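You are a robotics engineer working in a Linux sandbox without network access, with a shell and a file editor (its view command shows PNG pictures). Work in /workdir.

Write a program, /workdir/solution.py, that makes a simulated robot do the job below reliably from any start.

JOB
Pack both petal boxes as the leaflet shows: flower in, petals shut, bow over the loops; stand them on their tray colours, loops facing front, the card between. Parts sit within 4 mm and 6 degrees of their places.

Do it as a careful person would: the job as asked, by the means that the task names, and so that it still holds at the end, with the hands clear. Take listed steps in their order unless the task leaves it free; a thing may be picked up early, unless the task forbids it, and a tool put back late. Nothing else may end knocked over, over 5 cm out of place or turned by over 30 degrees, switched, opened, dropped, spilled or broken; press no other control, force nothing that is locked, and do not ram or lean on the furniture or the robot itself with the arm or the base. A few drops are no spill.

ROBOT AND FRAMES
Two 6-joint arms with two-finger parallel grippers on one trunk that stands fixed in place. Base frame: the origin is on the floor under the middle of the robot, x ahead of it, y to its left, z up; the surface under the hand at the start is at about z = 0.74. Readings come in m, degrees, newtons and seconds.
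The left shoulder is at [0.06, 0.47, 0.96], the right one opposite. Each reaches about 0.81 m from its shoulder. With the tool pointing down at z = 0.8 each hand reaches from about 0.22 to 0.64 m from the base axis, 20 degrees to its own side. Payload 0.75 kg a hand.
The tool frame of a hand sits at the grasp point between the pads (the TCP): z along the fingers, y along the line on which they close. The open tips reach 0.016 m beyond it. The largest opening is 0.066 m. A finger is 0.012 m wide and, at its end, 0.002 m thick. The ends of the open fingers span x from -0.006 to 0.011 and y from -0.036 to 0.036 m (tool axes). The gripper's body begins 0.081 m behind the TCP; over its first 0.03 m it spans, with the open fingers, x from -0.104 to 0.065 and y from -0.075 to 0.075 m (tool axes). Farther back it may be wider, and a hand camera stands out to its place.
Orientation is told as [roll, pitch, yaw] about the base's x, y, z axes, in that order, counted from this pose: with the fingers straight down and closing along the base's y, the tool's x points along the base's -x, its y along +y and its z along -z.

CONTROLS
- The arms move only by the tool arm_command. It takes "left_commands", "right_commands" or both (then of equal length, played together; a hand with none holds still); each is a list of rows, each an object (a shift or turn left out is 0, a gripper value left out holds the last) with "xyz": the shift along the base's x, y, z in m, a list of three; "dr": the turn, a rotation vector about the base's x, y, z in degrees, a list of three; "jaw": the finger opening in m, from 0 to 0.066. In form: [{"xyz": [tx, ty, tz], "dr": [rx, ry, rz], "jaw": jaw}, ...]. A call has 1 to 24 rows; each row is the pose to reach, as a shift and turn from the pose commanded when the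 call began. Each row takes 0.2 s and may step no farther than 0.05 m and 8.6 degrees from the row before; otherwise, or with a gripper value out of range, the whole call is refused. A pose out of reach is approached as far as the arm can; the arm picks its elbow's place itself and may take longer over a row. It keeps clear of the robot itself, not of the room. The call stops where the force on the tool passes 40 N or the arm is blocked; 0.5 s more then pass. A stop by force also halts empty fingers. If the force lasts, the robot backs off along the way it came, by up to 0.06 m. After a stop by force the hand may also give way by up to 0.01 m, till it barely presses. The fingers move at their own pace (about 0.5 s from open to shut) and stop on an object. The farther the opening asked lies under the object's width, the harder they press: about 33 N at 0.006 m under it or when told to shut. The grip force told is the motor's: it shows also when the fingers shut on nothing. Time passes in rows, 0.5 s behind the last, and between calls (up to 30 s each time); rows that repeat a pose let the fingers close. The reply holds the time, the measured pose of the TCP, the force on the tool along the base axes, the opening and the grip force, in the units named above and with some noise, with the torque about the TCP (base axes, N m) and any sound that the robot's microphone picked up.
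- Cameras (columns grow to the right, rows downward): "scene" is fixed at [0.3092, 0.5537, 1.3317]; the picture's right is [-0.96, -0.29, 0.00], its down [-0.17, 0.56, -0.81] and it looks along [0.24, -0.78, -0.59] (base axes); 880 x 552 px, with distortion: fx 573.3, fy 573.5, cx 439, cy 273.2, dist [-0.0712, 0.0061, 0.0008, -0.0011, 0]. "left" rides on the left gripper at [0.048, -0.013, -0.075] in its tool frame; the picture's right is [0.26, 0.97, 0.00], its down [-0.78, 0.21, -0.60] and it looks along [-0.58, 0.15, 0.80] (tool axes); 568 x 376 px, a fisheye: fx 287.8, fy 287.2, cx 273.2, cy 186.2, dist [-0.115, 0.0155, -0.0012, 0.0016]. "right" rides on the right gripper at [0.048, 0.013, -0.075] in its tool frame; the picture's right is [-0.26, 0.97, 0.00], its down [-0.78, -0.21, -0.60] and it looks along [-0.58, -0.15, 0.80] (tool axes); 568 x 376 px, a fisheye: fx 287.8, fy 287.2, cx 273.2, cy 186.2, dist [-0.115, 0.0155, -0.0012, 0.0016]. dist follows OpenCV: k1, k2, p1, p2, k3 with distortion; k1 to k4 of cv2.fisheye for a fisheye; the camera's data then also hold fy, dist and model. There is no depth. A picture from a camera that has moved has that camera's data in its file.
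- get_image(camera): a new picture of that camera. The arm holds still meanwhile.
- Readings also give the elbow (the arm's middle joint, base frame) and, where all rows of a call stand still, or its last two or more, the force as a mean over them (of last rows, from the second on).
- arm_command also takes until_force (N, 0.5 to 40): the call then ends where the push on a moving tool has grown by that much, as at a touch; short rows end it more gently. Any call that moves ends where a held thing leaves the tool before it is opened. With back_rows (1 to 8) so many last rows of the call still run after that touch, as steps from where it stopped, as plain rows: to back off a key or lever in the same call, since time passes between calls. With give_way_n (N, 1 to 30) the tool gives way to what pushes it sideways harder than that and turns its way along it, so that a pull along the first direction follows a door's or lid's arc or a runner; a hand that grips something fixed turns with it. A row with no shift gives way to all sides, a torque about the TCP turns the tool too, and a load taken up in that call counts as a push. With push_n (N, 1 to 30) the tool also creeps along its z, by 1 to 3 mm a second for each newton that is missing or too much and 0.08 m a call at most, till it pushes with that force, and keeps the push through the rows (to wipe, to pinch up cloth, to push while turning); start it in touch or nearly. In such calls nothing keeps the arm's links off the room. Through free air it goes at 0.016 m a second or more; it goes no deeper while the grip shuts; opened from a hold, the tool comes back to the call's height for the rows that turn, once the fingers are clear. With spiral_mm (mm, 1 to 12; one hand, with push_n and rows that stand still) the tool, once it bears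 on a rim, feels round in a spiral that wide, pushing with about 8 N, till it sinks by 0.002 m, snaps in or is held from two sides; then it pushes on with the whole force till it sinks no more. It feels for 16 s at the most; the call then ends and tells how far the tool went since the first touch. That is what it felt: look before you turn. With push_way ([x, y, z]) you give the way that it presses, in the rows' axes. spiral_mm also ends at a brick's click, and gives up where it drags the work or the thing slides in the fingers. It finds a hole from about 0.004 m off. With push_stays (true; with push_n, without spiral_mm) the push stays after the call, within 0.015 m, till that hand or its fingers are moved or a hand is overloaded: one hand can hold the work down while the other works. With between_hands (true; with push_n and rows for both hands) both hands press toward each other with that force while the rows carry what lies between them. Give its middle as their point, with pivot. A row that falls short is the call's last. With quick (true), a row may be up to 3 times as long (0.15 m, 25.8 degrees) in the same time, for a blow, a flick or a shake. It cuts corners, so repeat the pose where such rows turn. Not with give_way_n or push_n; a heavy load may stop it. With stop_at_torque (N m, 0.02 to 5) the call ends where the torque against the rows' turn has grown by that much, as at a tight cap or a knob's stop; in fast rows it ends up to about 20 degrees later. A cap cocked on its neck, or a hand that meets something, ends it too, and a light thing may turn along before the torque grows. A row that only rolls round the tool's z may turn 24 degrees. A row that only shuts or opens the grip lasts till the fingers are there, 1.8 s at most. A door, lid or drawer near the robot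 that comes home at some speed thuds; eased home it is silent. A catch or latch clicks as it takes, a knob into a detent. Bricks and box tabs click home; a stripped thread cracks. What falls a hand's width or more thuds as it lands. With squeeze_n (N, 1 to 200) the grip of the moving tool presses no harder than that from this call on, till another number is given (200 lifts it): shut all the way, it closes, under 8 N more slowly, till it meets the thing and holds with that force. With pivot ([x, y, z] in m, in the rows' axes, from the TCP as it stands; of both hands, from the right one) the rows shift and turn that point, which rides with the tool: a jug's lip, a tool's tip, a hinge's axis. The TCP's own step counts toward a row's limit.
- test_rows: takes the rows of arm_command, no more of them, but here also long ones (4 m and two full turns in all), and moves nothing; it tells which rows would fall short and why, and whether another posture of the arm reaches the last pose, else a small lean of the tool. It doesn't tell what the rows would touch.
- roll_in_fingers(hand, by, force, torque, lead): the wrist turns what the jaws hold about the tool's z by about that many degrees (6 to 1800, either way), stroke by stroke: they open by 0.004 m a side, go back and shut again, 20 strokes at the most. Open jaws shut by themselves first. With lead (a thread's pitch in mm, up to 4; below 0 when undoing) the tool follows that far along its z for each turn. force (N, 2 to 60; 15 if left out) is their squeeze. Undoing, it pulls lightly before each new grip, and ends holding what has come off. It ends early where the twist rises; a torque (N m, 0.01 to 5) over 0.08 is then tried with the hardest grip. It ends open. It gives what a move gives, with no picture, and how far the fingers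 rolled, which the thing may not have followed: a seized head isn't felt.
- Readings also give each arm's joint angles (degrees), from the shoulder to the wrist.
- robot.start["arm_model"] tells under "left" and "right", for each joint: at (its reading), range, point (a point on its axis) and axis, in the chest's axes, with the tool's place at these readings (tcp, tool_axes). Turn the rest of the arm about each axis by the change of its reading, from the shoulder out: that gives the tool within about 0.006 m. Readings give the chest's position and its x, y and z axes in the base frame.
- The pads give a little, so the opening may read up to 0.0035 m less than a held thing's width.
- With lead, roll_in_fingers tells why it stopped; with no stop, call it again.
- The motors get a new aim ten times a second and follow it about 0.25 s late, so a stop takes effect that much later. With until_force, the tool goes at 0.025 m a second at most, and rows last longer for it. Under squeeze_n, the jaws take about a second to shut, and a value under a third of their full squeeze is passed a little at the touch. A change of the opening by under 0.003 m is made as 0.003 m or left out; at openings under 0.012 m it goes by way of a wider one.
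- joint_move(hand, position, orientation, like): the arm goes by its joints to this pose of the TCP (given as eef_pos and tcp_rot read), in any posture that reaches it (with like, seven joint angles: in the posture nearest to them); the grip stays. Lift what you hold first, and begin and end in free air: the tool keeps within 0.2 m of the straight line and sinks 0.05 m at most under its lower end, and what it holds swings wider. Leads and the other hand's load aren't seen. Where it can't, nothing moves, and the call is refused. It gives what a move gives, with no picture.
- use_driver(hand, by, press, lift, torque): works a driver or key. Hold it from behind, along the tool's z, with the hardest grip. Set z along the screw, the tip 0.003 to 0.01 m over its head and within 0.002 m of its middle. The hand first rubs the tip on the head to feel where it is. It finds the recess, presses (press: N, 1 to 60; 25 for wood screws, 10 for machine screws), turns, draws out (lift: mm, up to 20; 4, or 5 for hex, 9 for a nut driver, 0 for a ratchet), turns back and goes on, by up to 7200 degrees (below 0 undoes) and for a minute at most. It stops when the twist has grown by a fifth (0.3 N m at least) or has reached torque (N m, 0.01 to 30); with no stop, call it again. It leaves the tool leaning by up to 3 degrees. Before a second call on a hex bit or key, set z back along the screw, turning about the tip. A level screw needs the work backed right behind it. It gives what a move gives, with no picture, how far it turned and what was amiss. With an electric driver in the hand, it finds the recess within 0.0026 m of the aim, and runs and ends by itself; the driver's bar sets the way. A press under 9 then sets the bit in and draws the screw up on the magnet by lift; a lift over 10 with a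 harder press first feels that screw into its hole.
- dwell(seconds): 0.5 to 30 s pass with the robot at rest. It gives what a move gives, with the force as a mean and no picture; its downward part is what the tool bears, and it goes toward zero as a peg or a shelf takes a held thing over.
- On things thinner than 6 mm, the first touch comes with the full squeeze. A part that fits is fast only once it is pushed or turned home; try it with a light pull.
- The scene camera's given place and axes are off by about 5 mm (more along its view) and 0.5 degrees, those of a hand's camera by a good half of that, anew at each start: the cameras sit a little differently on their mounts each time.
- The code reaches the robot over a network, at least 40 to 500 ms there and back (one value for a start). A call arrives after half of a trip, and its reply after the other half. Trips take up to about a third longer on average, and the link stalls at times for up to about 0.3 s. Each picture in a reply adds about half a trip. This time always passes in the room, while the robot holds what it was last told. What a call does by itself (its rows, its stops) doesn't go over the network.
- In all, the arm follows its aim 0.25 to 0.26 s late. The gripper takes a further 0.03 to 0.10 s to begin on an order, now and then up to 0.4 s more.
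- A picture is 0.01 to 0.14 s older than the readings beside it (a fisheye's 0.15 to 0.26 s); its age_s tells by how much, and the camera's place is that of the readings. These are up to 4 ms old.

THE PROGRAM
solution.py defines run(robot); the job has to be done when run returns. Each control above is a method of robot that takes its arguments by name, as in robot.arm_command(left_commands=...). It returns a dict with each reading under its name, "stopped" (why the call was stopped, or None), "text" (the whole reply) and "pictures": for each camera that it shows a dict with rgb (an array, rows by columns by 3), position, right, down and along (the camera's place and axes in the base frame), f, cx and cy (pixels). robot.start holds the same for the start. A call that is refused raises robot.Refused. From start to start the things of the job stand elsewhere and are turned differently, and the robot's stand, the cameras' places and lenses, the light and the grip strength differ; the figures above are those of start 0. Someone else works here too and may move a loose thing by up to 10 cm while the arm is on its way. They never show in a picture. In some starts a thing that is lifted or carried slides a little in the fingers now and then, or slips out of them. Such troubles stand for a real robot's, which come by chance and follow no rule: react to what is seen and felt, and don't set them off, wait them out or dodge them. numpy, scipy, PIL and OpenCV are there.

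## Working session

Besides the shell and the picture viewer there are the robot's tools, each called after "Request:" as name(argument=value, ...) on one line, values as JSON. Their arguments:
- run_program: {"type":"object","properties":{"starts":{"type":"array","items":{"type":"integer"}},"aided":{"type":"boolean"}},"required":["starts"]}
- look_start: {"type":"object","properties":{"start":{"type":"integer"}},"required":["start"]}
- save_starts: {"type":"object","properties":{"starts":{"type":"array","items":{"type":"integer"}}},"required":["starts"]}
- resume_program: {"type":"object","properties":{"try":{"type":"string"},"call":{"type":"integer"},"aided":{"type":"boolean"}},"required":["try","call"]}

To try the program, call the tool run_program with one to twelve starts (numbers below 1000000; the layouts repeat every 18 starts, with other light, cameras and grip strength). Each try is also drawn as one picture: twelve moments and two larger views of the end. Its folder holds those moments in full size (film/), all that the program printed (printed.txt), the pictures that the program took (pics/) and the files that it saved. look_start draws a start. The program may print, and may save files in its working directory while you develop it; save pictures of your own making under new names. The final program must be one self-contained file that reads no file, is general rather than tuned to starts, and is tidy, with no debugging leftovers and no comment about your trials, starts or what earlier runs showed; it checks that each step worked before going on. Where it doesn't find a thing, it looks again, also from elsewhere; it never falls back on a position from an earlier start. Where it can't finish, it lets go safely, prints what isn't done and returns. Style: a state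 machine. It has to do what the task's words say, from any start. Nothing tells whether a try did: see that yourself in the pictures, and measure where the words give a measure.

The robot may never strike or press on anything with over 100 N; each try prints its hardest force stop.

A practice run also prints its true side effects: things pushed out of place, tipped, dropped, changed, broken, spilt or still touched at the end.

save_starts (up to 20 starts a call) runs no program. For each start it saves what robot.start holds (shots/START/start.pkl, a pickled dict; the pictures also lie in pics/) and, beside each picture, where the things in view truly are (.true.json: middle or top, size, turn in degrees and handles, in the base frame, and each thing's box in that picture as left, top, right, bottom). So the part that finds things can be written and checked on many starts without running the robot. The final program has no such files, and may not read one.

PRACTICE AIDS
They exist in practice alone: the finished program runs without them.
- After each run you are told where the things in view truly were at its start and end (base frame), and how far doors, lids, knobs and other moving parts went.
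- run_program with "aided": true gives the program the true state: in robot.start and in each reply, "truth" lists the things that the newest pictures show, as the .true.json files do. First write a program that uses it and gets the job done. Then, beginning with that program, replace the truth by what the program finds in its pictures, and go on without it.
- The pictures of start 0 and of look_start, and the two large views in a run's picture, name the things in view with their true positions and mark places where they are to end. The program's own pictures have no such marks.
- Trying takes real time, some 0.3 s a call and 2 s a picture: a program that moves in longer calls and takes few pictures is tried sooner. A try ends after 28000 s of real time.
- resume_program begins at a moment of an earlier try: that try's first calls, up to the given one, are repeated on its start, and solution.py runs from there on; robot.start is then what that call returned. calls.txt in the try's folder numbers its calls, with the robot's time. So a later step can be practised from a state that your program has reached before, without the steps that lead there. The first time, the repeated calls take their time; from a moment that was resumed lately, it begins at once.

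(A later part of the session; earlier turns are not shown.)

```bash
cd /workdir && cat runs/039_start9/notes.txt | sed 's/array//g; s/  */ /g' | cut -c1-300;  python3 dev/sheet.py 39 "[0,1,2,3,4,5]" 2 1
```

```text
 c340 r pink box: fit 84 sight 49 sur 0 [330.1 -87.3 746. 3.4 -0. -0. 1. 4.5 -0.5 7.2] true [326 -92 746] yaw -176.0 tilt 0.0 [-0.0, 5.9, -0.0, 5.5]
 c342 l green box: fit 80 sight 49 sur 0 [329.2 92.7 746. -3.5 -0. -0. 1. 6.6 1.7 5.6] true [325 88 746] yaw -3.0 tilt 0.0 [-0.0, 6.1, -0.0, 6.0]
0 t 683 tray [0.326, -0.002] -90.0 ('g', -3.0, [-0.0, 5.3, -0.0, 5.8]) ('p', -176.0, [-0.0, 4.5, -0.0, 6.6])
 w [0.0532, 0.0536] ('l', ([ 0.21, -0.29, 0.4 ]), ([ 0.31, -0.61, 0.71]), ([ 0.69, -1.11, 1.1 ]), ([ 0.01, -0.05, -0.16, 0. , -0.02, -3.49])) ('r', ([0.01, 0.1 , 0.32]), ([-0.24, 0.3 , 0.54]), ([ 0.62, -0.2 , 1.21]), ([-0.13, -0.1 , -0.09, 0.16, 0.19, -3.94]))
1 t 692 tray [0.326, -0.003] -90.0 ('g', -4.0, [-0.0, 5.0, -0.0, 4.8]) ('p', -176.0, [-0.0, 5.9, -0.0, 4.0])
 w [0.0527, 0.0532] ('l', ([ 1.54, -2.12, 2.17]), ([ 1.73, -2.13, 2.28]), ([ 1.67, -2.24, 2.51]), ([ 0.03, -0.17, -0.26, -0.1 , -0.16, -3.41])) ('r', ([ 1.52, -0.31, 1.94]), ([ 1.14, -0.81, 1.93]), ([1.77, 0.07, 1.89]), ([-0.21, -0.34, 0.22, 0.12, -0.43, -3.77]))
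2 t 700 tray [0.326, -0.003] -90.0 ('g', -4.0, [-0.0, 4.8, -0.0, 4.9]) ('p', -176.0, [-0.0, 5.9, -0.0, 3.9])
 w [0.0526, 0.0532] ('l', ([ 1.96, -2.55, 3. ]), ([ 2.11, -1.94, 2.48]), ([ 2.05, -2.08, 2.72]), ([ 0.01, -0.3 , -0.06, -0.19, -0.45, -3.18])) ('r', ([ 0.64, -0.21, 2.75]), ([ 0.87, -0.31, 2.96]), ([1.86, 0.87, 3.21]), ([-0.19, -0.43, 0.07, 0.19, -0.28, -4. ]))
3 t 709 tray [0.328, -0.003] -90.0 ('g', -4.0, [-0.0, 7.0, -0.0, 2.9]) ('p', -176.0, [-0.0, 7.7, -0.0, 2.5])
 w [0.0526, 0.0527] ('l', ([ 2.16, -2.26, 3.52]), ([ 3.03, -2.26, 3.6 ]), ([ 2.64, -2.13, 3.79]), ([-0.11, -0.34, -0.24, -0.01, -0.19, -4. ])) ('r', ([1.33, 0.48, 3.87]), ([ 2.14, -0.02, 3.77]), ([2.32, 0.27, 3.98]), ([-0.16, -0.53, 0.1 , -0.13, -0.17, -3.48]))
4 t 719 tray [0.329, -0.003] -90.0 ('g', -4.0, [-0.0, 7.1, -0.0, 2.7]) ('p', -176.0, [-0.0, 9.3, -0.0, 2.3])
 w [0.0521, 0.0527] ('l', ([ 3.26, -2.66, 4.32]), ([ 3.34, -1.93, 4.39]), ([ 3.11, -2.66, 4.49]), ([-0.11, -0.46, -0.16, -0.01, -0.43, -3.91])) ('r', ([2.06, 1.17, 4.33]), ([2.56, 0.37, 4.51]), ([2.34, 0.27, 4.69]), ([-0.22, -0.62, 0.1 , 0.03, -0.1 , -3.84]))
5 t 728 tray [0.331, -0.003] -90.0 ('g', -2.0, [-0.0, 10.6, -0.0, 2.4]) ('p', -177.0, [-0.0, 10.4, -0.0, 2.3])
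 w [0.0526, 0.0526] ('l', ([ 3.47, -3.48, 4.57]), ([ 4.27, -2.68, 4.49]), ([ 4.09, -2.87, 4.58]), ([-0.19, -0.44, -0.23, -0.02, -0.54, -3.79])) ('r', ([3.05, 1.46, 5.15]), ([3.76, 0.56, 5.53]), ([3.15, 1.26, 5.34]), ([-0.22, -0.65, -0. , 0.01, -0.26, -3.82]))
6 t 737 tray [0.332, -0.003] -90.0 ('g', -2.0, [-0.0, 7.7, -0.0, 2.3]) ('p', -179.0, [-0.0, 11.1, -0.0, 1.9])
 w [0.0526, 0.0528] ('l', ([ 3.86, -3.99, 4.77]), ([ 4.54, -3.07, 4.86]), ([ 3.05, -4.83, 5.18]), ([ 0.05, -0.58, -0.09, -0.02, -0.96, -3.76])) ('r', ([3.24, 1.37, 5.83]), ([3.76, 0.76, 5.73]), ([3.76, 0.97, 5.83]), ([-0.34, -0.65, -0.11, 0.1 , -0.08, -4. ]))
7 t 746 tray [0.333, -0.002] -90.0 ('g', -2.0, [-0.0, 9.4, -0.0, 2.0]) ('p', -179.0, [-0.0, 10.0, -0.0, 2.2])
 w [0.0526, 0.0526] ('l', ([ 4.26, -3.6 , 5.09]), ([ 4.86, -2.47, 5.07]), ([ 3.95, -3.28, 4.97]), ([-0.18, -0.56, -0.09, 0.07, -0.77, -3.84])) ('r', ([4.76, 1.85, 6.07]), ([5.08, 1.15, 6.08]), ([4.45, 2.05, 6.08]), ([-0.26, -0.7 , -0.07, -0.11, -0.49, -3.88]))
8 t 754 tray [0.334, -0.002] -90.0 ('g', -1.0, [-0.0, 10.2, -0.0, 2.0]) ('p', -179.0, [-0.0, 10.6, -0.0, 2.1])
 w [0.0527, 0.0527] ('l', ([ 4.06, -3.38, 5.27]), ([ 4.47, -2.99, 5.29]), ([ 4.26, -3.27, 5.37]), ([-0.21, -0.57, -0.17, 0.07, -0.68, -4.07])) ('r', ([4.57, 1.95, 6.09]), ([4.87, 1.55, 5.98]), ([4.15, 2.05, 6.08]), ([-0.23, -0.73, -0.02, -0.11, -0.51, -3.76]))
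== call 418 t 758 end
24
```

View /workdir/tmp/s.png

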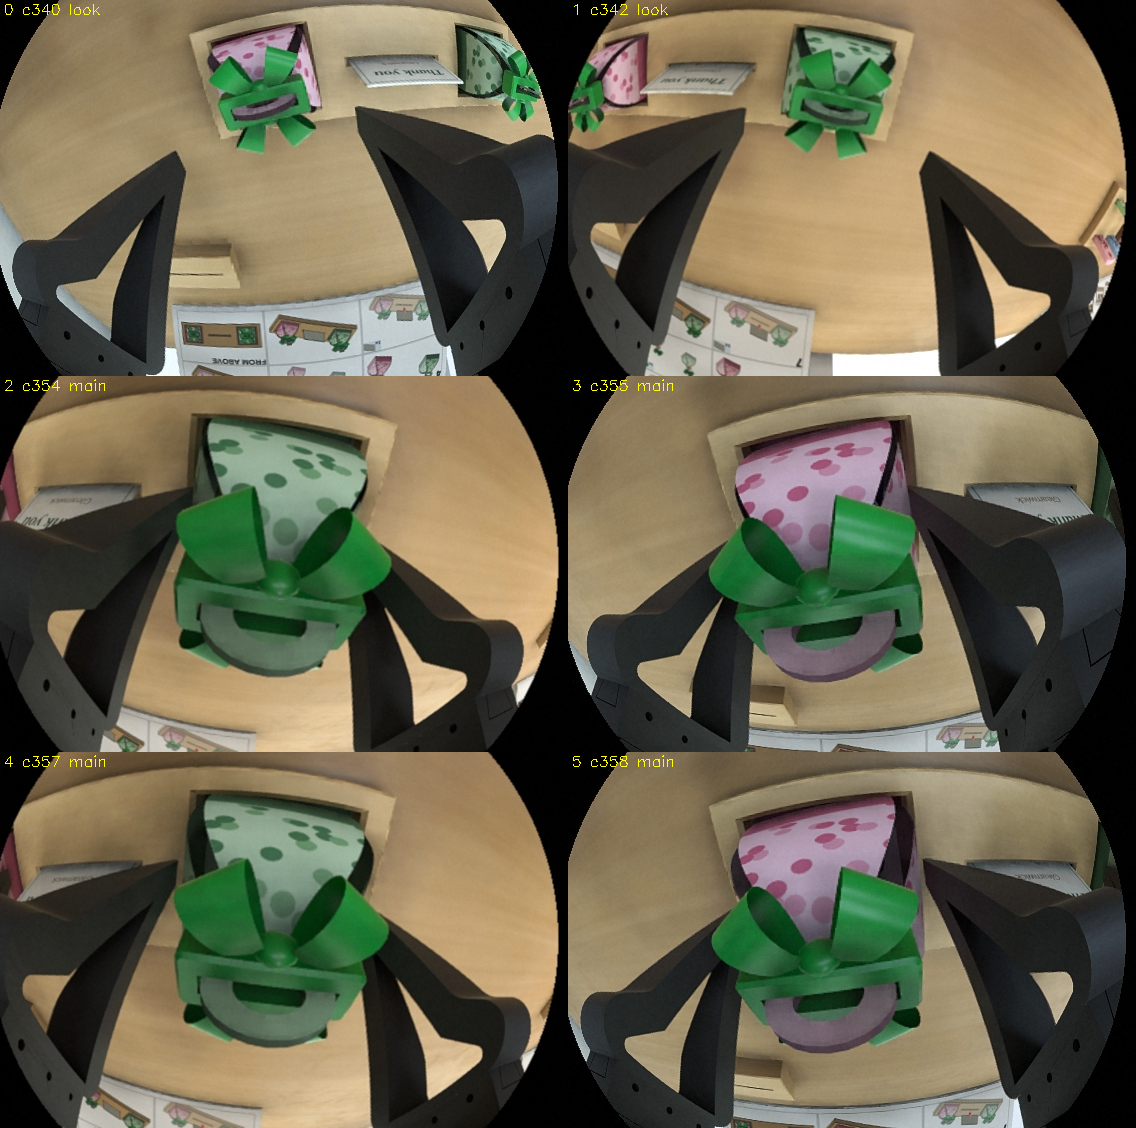

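```bash
cd /workdir && wc src/*.py && cat src/a_core.py
```

```text
  297  1527 11644 src/a_core.py
  597  4018 30200 src/b_vision.py
  320  2094 16251 src/c_moves.py
  448  2509 22808 src/d_job.py
 1662 10148 80903 total
from collections import namedtuple

import cv2
import numpy as np
from scipy.interpolate import CubicSpline, PchipInterpolator
from scipy.spatial import cKDTree

# Lengths are in m and angles in degrees unless a name or a comment says otherwise.
TABLE = 0.74
UP = np.array([0.0, 0.0, 1.0])
SIDE = {"left": -1, "right": 1}
OTHER = {"left": "right", "right": "left"}
OPEN = 0.066


class Trouble(Exception):
    """A step did not come out as it should."""


# ---------------------------------------------------------------- geometry

def turn(vector):
    return cv2.Rodrigues(np.radians(np.asarray(vector, float)))[0]


def turn_of(R):
    sine = np.array([R[2, 1] - R[1, 2], R[0, 2] - R[2, 0], R[1, 0] - R[0, 1]]) / 2
    size, cosine = np.linalg.norm(sine), (np.trace(R) - 1) / 2
    if size < 1e-7:
        return np.degrees(cv2.Rodrigues(R)[0].ravel())
    return sine / size * np.degrees(np.arctan2(size, cosine))


def Rz(angle):
    c, s = np.cos(np.radians(angle)), np.sin(np.radians(angle))
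    return np.array([[c, -s, 0], [s, c, 0], [0, 0, 1]])


def Ry(angle):
    c, s = np.cos(np.radians(angle)), np.sin(np.radians(angle))
    return np.array([[c, 0, s], [0, 1, 0], [-s, 0, c]])


def wrap(angle, period=360):
    return (angle + period / 2) % period - period / 2


def heading(vector):
    return np.degrees(np.arctan2(vector[1], vector[0]))


def squared(M):
    u, _, v = np.linalg.svd(M)
    return u @ v


DOWN = np.diag([-1.0, 1.0, -1.0])


def from_rpy(rpy):
    return Rz(rpy[2]) @ Ry(rpy[1]) @ turn([rpy[0], 0, 0]) @ DOWN


def to_rpy(R):
    M = R @ DOWN
    return np.degrees([np.arctan2(M[2, 1], M[2, 2]), -np.arcsin(np.clip(M[2, 0], -1, 1)),
                       np.arctan2(M[1, 0], M[0, 0])])


def pointing(toward, tilt, roll=0.0):
    """Tool axes with the fingers leaning by tilt toward a heading; at roll 0 the camera is underneath."""
    return Rz(toward) @ Ry(-tilt) @ Rz(roll) @ DOWN


# ---------------------------------------------------------------- the arms

UPPER_ARM, ELBOW_BEND, FOREARM, HAND = 0.3059, 11.31, 0.3, 0.2
JOINT_LOW = np.array([-170, -100, 22, -170, -102, -172])
JOINT_HIGH = np.array([170, 68, 172, 170, 122, 172])
TIP = np.array([0.0037, 0.0, 0.016])    # middle of the fingers' ends, tool frame


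def shoulder(hand):
    return np.array([0.06, -0.47 * SIDE[hand], 0.96])


def links(hand, q):
    """Elbow, wrist and the tool's axes."""
    s = SIDE[hand]
    base = Rz(s * q[0])
    fore = base @ Ry(q[1] + q[2])
    elbow = shoulder(hand) + UPPER_ARM * (base @ Ry(q[1] + ELBOW_BEND))[:, 2]
    return elbow, elbow + FOREARM * fore[:, 2], fore @ Rz(s * q[3]) @ Ry(q[4]) @ Rz(s * q[5])


def forward(hand, q):
    _, wrist, R = links(hand, q)
    return wrist + HAND * R[:, 2], R


def postures(hand, p, R):
    """The joint angles, for both ways of the wrist, that put the tool at this pose."""
    s = SIDE[hand]
    w = p - HAND * R[:, 2] - shoulder(hand)
    d = np.linalg.norm(w)
    if not 0.05 < d < UPPER_ARM + FOREARM:
        return []
    bend = np.degrees(np.arccos((d * d - UPPER_ARM ** 2 - FOREARM ** 2) / (2 * UPPER_ARM * FOREARM)))
    lean = np.degrees(np.arccos(w[2] / d) - np.arccos((d * d + UPPER_ARM ** 2 - FOREARM ** 2) / (2 * UPPER_ARM * d)))
    M = (Rz(heading(w)) @ Ry(lean + bend)).T @ R
    a, b, c = heading(M[:, 2]), np.degrees(np.arccos(np.clip(M[2, 2], -1, 1))), heading([-M[2, 0], M[2, 1]])
    arm = [s * heading(w), lean - ELBOW_BEND, bend + ELBOW_BEND]
    return [np.array(arm + [s * a, b, s * c]), np.array(arm + [wrap(s * a + 180), -b, wrap(s * c + 180)])]


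def nearest_posture(hand, p, R, near):
    found = [near + wrap(q - near) for q in postures(hand, p, R)]
    return min(found, key=lambda q: np.abs(q - near).sum()) if found else None


def within_limits(q):
    return q is not None and bool(np.all(q > JOINT_LOW) and np.all(q < JOINT_HIGH))


def between(start, end, step, angle_step):
    """Poses along a straight line, without the first."""
    spin = turn_of(end[1] @ start[1].T)
    n = max(1, int(np.ceil(max(np.linalg.norm(end[0] - start[0]) / step, np.linalg.norm(spin) / angle_step))))
    return [(start[0] + (end[0] - start[0]) * i / n, turn(spin * i / n) @ start[1]) for i in range(1, n + 1)]


class Arm:
    """One arm, with a model of its joints' sag and friction that learns from every free move."""

    def __init__(self, hand, reading):
        self.hand = hand
        self.offset = np.zeros(6)          # true joint angles less the readings
        self.learnt = np.zeros((2, 6))     # extra lag of each joint, going down and going up
        self.read(reading)
        self.command = self.read_pose

    def read(self, reading):
        hand = self.hand
        self.read_pose = np.array(reading[hand + "_eef_pos"]), from_rpy(reading[hand + "_tcp_rot"])
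        told = np.delete(reading[hand + "_joint angles"], 2)
        q = nearest_posture(hand, *self.read_pose, told)
        self.q = q if q is not None and np.abs(q - told).max() < 0.5 else told
        self.width = reading[hand + "_gripper_width"]
        self.force = np.array(reading[hand + "_wrist_force"])

    @property
    def pose(self):
        return forward(self.hand, self.q + self.offset)

    def lag(self, q, way):
        """How far each joint stays from its command while it moves in this way (-1 to 1)."""
        s = SIDE[self.hand]
        elbow, wrist, R = links(self.hand, q)
        out, fore = Rz(s * q[0])[:, 0], (wrist - elbow) / FOREARM
        at_elbow = out @ (0.39 * fore + 0.09 * R[:, 2])
        at_shoulder = at_elbow + 2 * out @ (elbow - shoulder(self.hand))
        weight = np.cross(R[:, 2], -UP)
        pitch_axis = R @ Rz(-s * q[5])[:, 1]
        sag = np.array([0, 1.48 * at_shoulder, 1.27 * at_elbow, 0.65 * s * fore @ weight, 0.3 * pitch_axis @ weight, 0])
        friction = np.array([0.16, 0.17 + 0.87 * abs(at_shoulder), 0.48, 0.17, 0.2, 0.18])
        return sag - friction * way + self.learnt[0] * (1 - way) / 2 + self.learnt[1] * (1 + way) / 2

    def joint_path(self, poses, q=None):
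        """True joint angles along the poses, or None where the arm cannot follow them."""
        q = self.q + self.offset if q is None else q
        path = []
        for p, R in poses:
            nxt = nearest_posture(self.hand, p, R, q)
            if not within_limits(nxt) or np.abs(nxt - q).max() > 35:
                return None
            path.append(nxt)
            q = nxt
        return path

    def commands(self, path):
        """The poses to command so that the joints run along the path, and the way in which each ends."""
        last, way, out = self.q, np.zeros(6), []
        for true in path:
            q = true - self.offset
            if np.abs(q - last).max() > 1e-6:
                way = np.tanh((q - last) / 0.04)
            out.append(forward(self.hand, q - self.lag(q, way)))
            last = q
        return out, way

    def learn(self, goal, way):
        miss = self.q + self.offset - goal
        if np.abs(miss).max() < 2.5:
            for side, moved in enumerate((way < -0.7, way > 0.7)):
                self.learnt[side] += 0.35 * np.clip(miss, -0.6, 0.6) * moved


class Arms:
    """Moves both arms by true poses."""

    def __init__(self, robot):
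        self.robot = robot
        self.arm = {hand: Arm(hand, robot.start) for hand in SIDE}

    def __getitem__(self, hand):
        return self.arm[hand]

    def take(self, reply):
        for arm in self.arm.values():
            arm.read(reply)
        return reply

    def send(self, rows, **options):
        """Command rows of (position, axes, jaw) for each hand; gives the reason for a stop, or None."""
        count = max(len(r) for r in rows.values())
        for first in range(0, count, 24):
            call, ends = {}, {}
            for hand, poses in rows.items():
                piece = (poses + poses[-1:] * count)[first:min(first + 24, count)]
                p0, R0 = self[hand].command
                call[hand + "_commands"] = [
                    {"xyz": (p - p0).tolist(), "dr": turn_of(R @ R0.T).tolist(), **({} if jaw is None else {"jaw": float(jaw)})}
                    for p, R, jaw in piece]
                ends[hand] = piece[-1][:2]
            reply = self.take(self.robot.arm_command(**call, **options))
            stop = reply["stopped"] or next((key for key in reply if "out of reach" in key), None)
            for hand in rows:
                self[hand].command = self[hand].read_pose if stop else ends[hand]
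            if stop:
                return stop
        return None

    def play(self, plans, free=True, **options):
        """Run rows of (true joint angles, jaw) for each hand; gives the reason for a stop, or None."""
        rows, ways = {}, {}
        for hand, plan in plans.items():
            poses, ways[hand] = self[hand].commands([q for q, _ in plan])
            rows[hand], last = [], self[hand].command
            for pose, (_, jaw) in zip(poses, plan):
                rows[hand] += [(*piece, jaw) for piece in between(last, pose, 0.048, 8.3)]
                last = pose
        stop = self.send(rows, **options)
        if free and not stop:
            for hand, plan in plans.items():
                self[hand].learn(plan[-1][0], ways[hand])
        return stop

    def nudge(self, joint, steps):
        """Shift the command of one joint by these steps for each hand, so that the other joints stay as they are."""
        rows = {}
        for hand, angles in steps.items():
            q = nearest_posture(hand, *self[hand].command, self[hand].q)
            rows[hand] = [(*forward(hand, q + angle * np.eye(6)[joint]), None) for angle in angles]
        return self.send(rows)

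    def plan(self, hand, waypoints, step=0.03, angle_step=7.5):
        """Rows along straight lines through waypoints (position, axes) or (position, axes, jaw)."""
        poses, jaws, last = [], [], self[hand].pose
        for point in waypoints:
            line = between(last, point[:2], step, angle_step)
            poses += line
            jaws += [point[2] if len(point) > 2 else None] * len(line)
            last = point[:2]
        path = self[hand].joint_path(poses)
        if path is None:
            raise Trouble(f"the {hand} arm cannot follow a path")
        return list(zip(path, jaws))

    def move(self, hand, *waypoints, step=0.03, **options):
        return self.play({hand: self.plan(hand, waypoints, step)}, **options)

    def settle(self, goals, within=0.0008, tries=3):
        """Correct small misses of the poses {hand: (position, axes)}."""
        for _ in range(tries):
            off = {hand: goal for hand, goal in goals.items() if np.linalg.norm(self[hand].pose[0] - goal[0]) > within}
            if not off:
                return
            self.play({hand: self.plan(hand, [goal]) * 2 for hand, goal in off.items()})

    def jaws(self, hands, width, rows=1, **options):
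        self.take(self.robot.arm_command(**{hand + "_commands": [{"jaw": float(width)}] * rows for hand in hands}, **options))

    def jaw(self, hand, width, rows=1, **options):
        self.jaws([hand], width, rows, **options)
        return self[hand].width

    def jump(self, hand, q):
        """Go by the joints to these true angles."""
        arm = self[hand]
        told = q - arm.offset
        p, R = forward(hand, told)
        reply = self.take(self.robot.joint_move(hand=hand, position=p.tolist(), orientation=to_rpy(R).tolist(),
                                                like=np.insert(told, 2, 0.0).tolist()))
        arm.command = arm.read_pose if reply["stopped"] else (p, R)
        return reply["stopped"]
```

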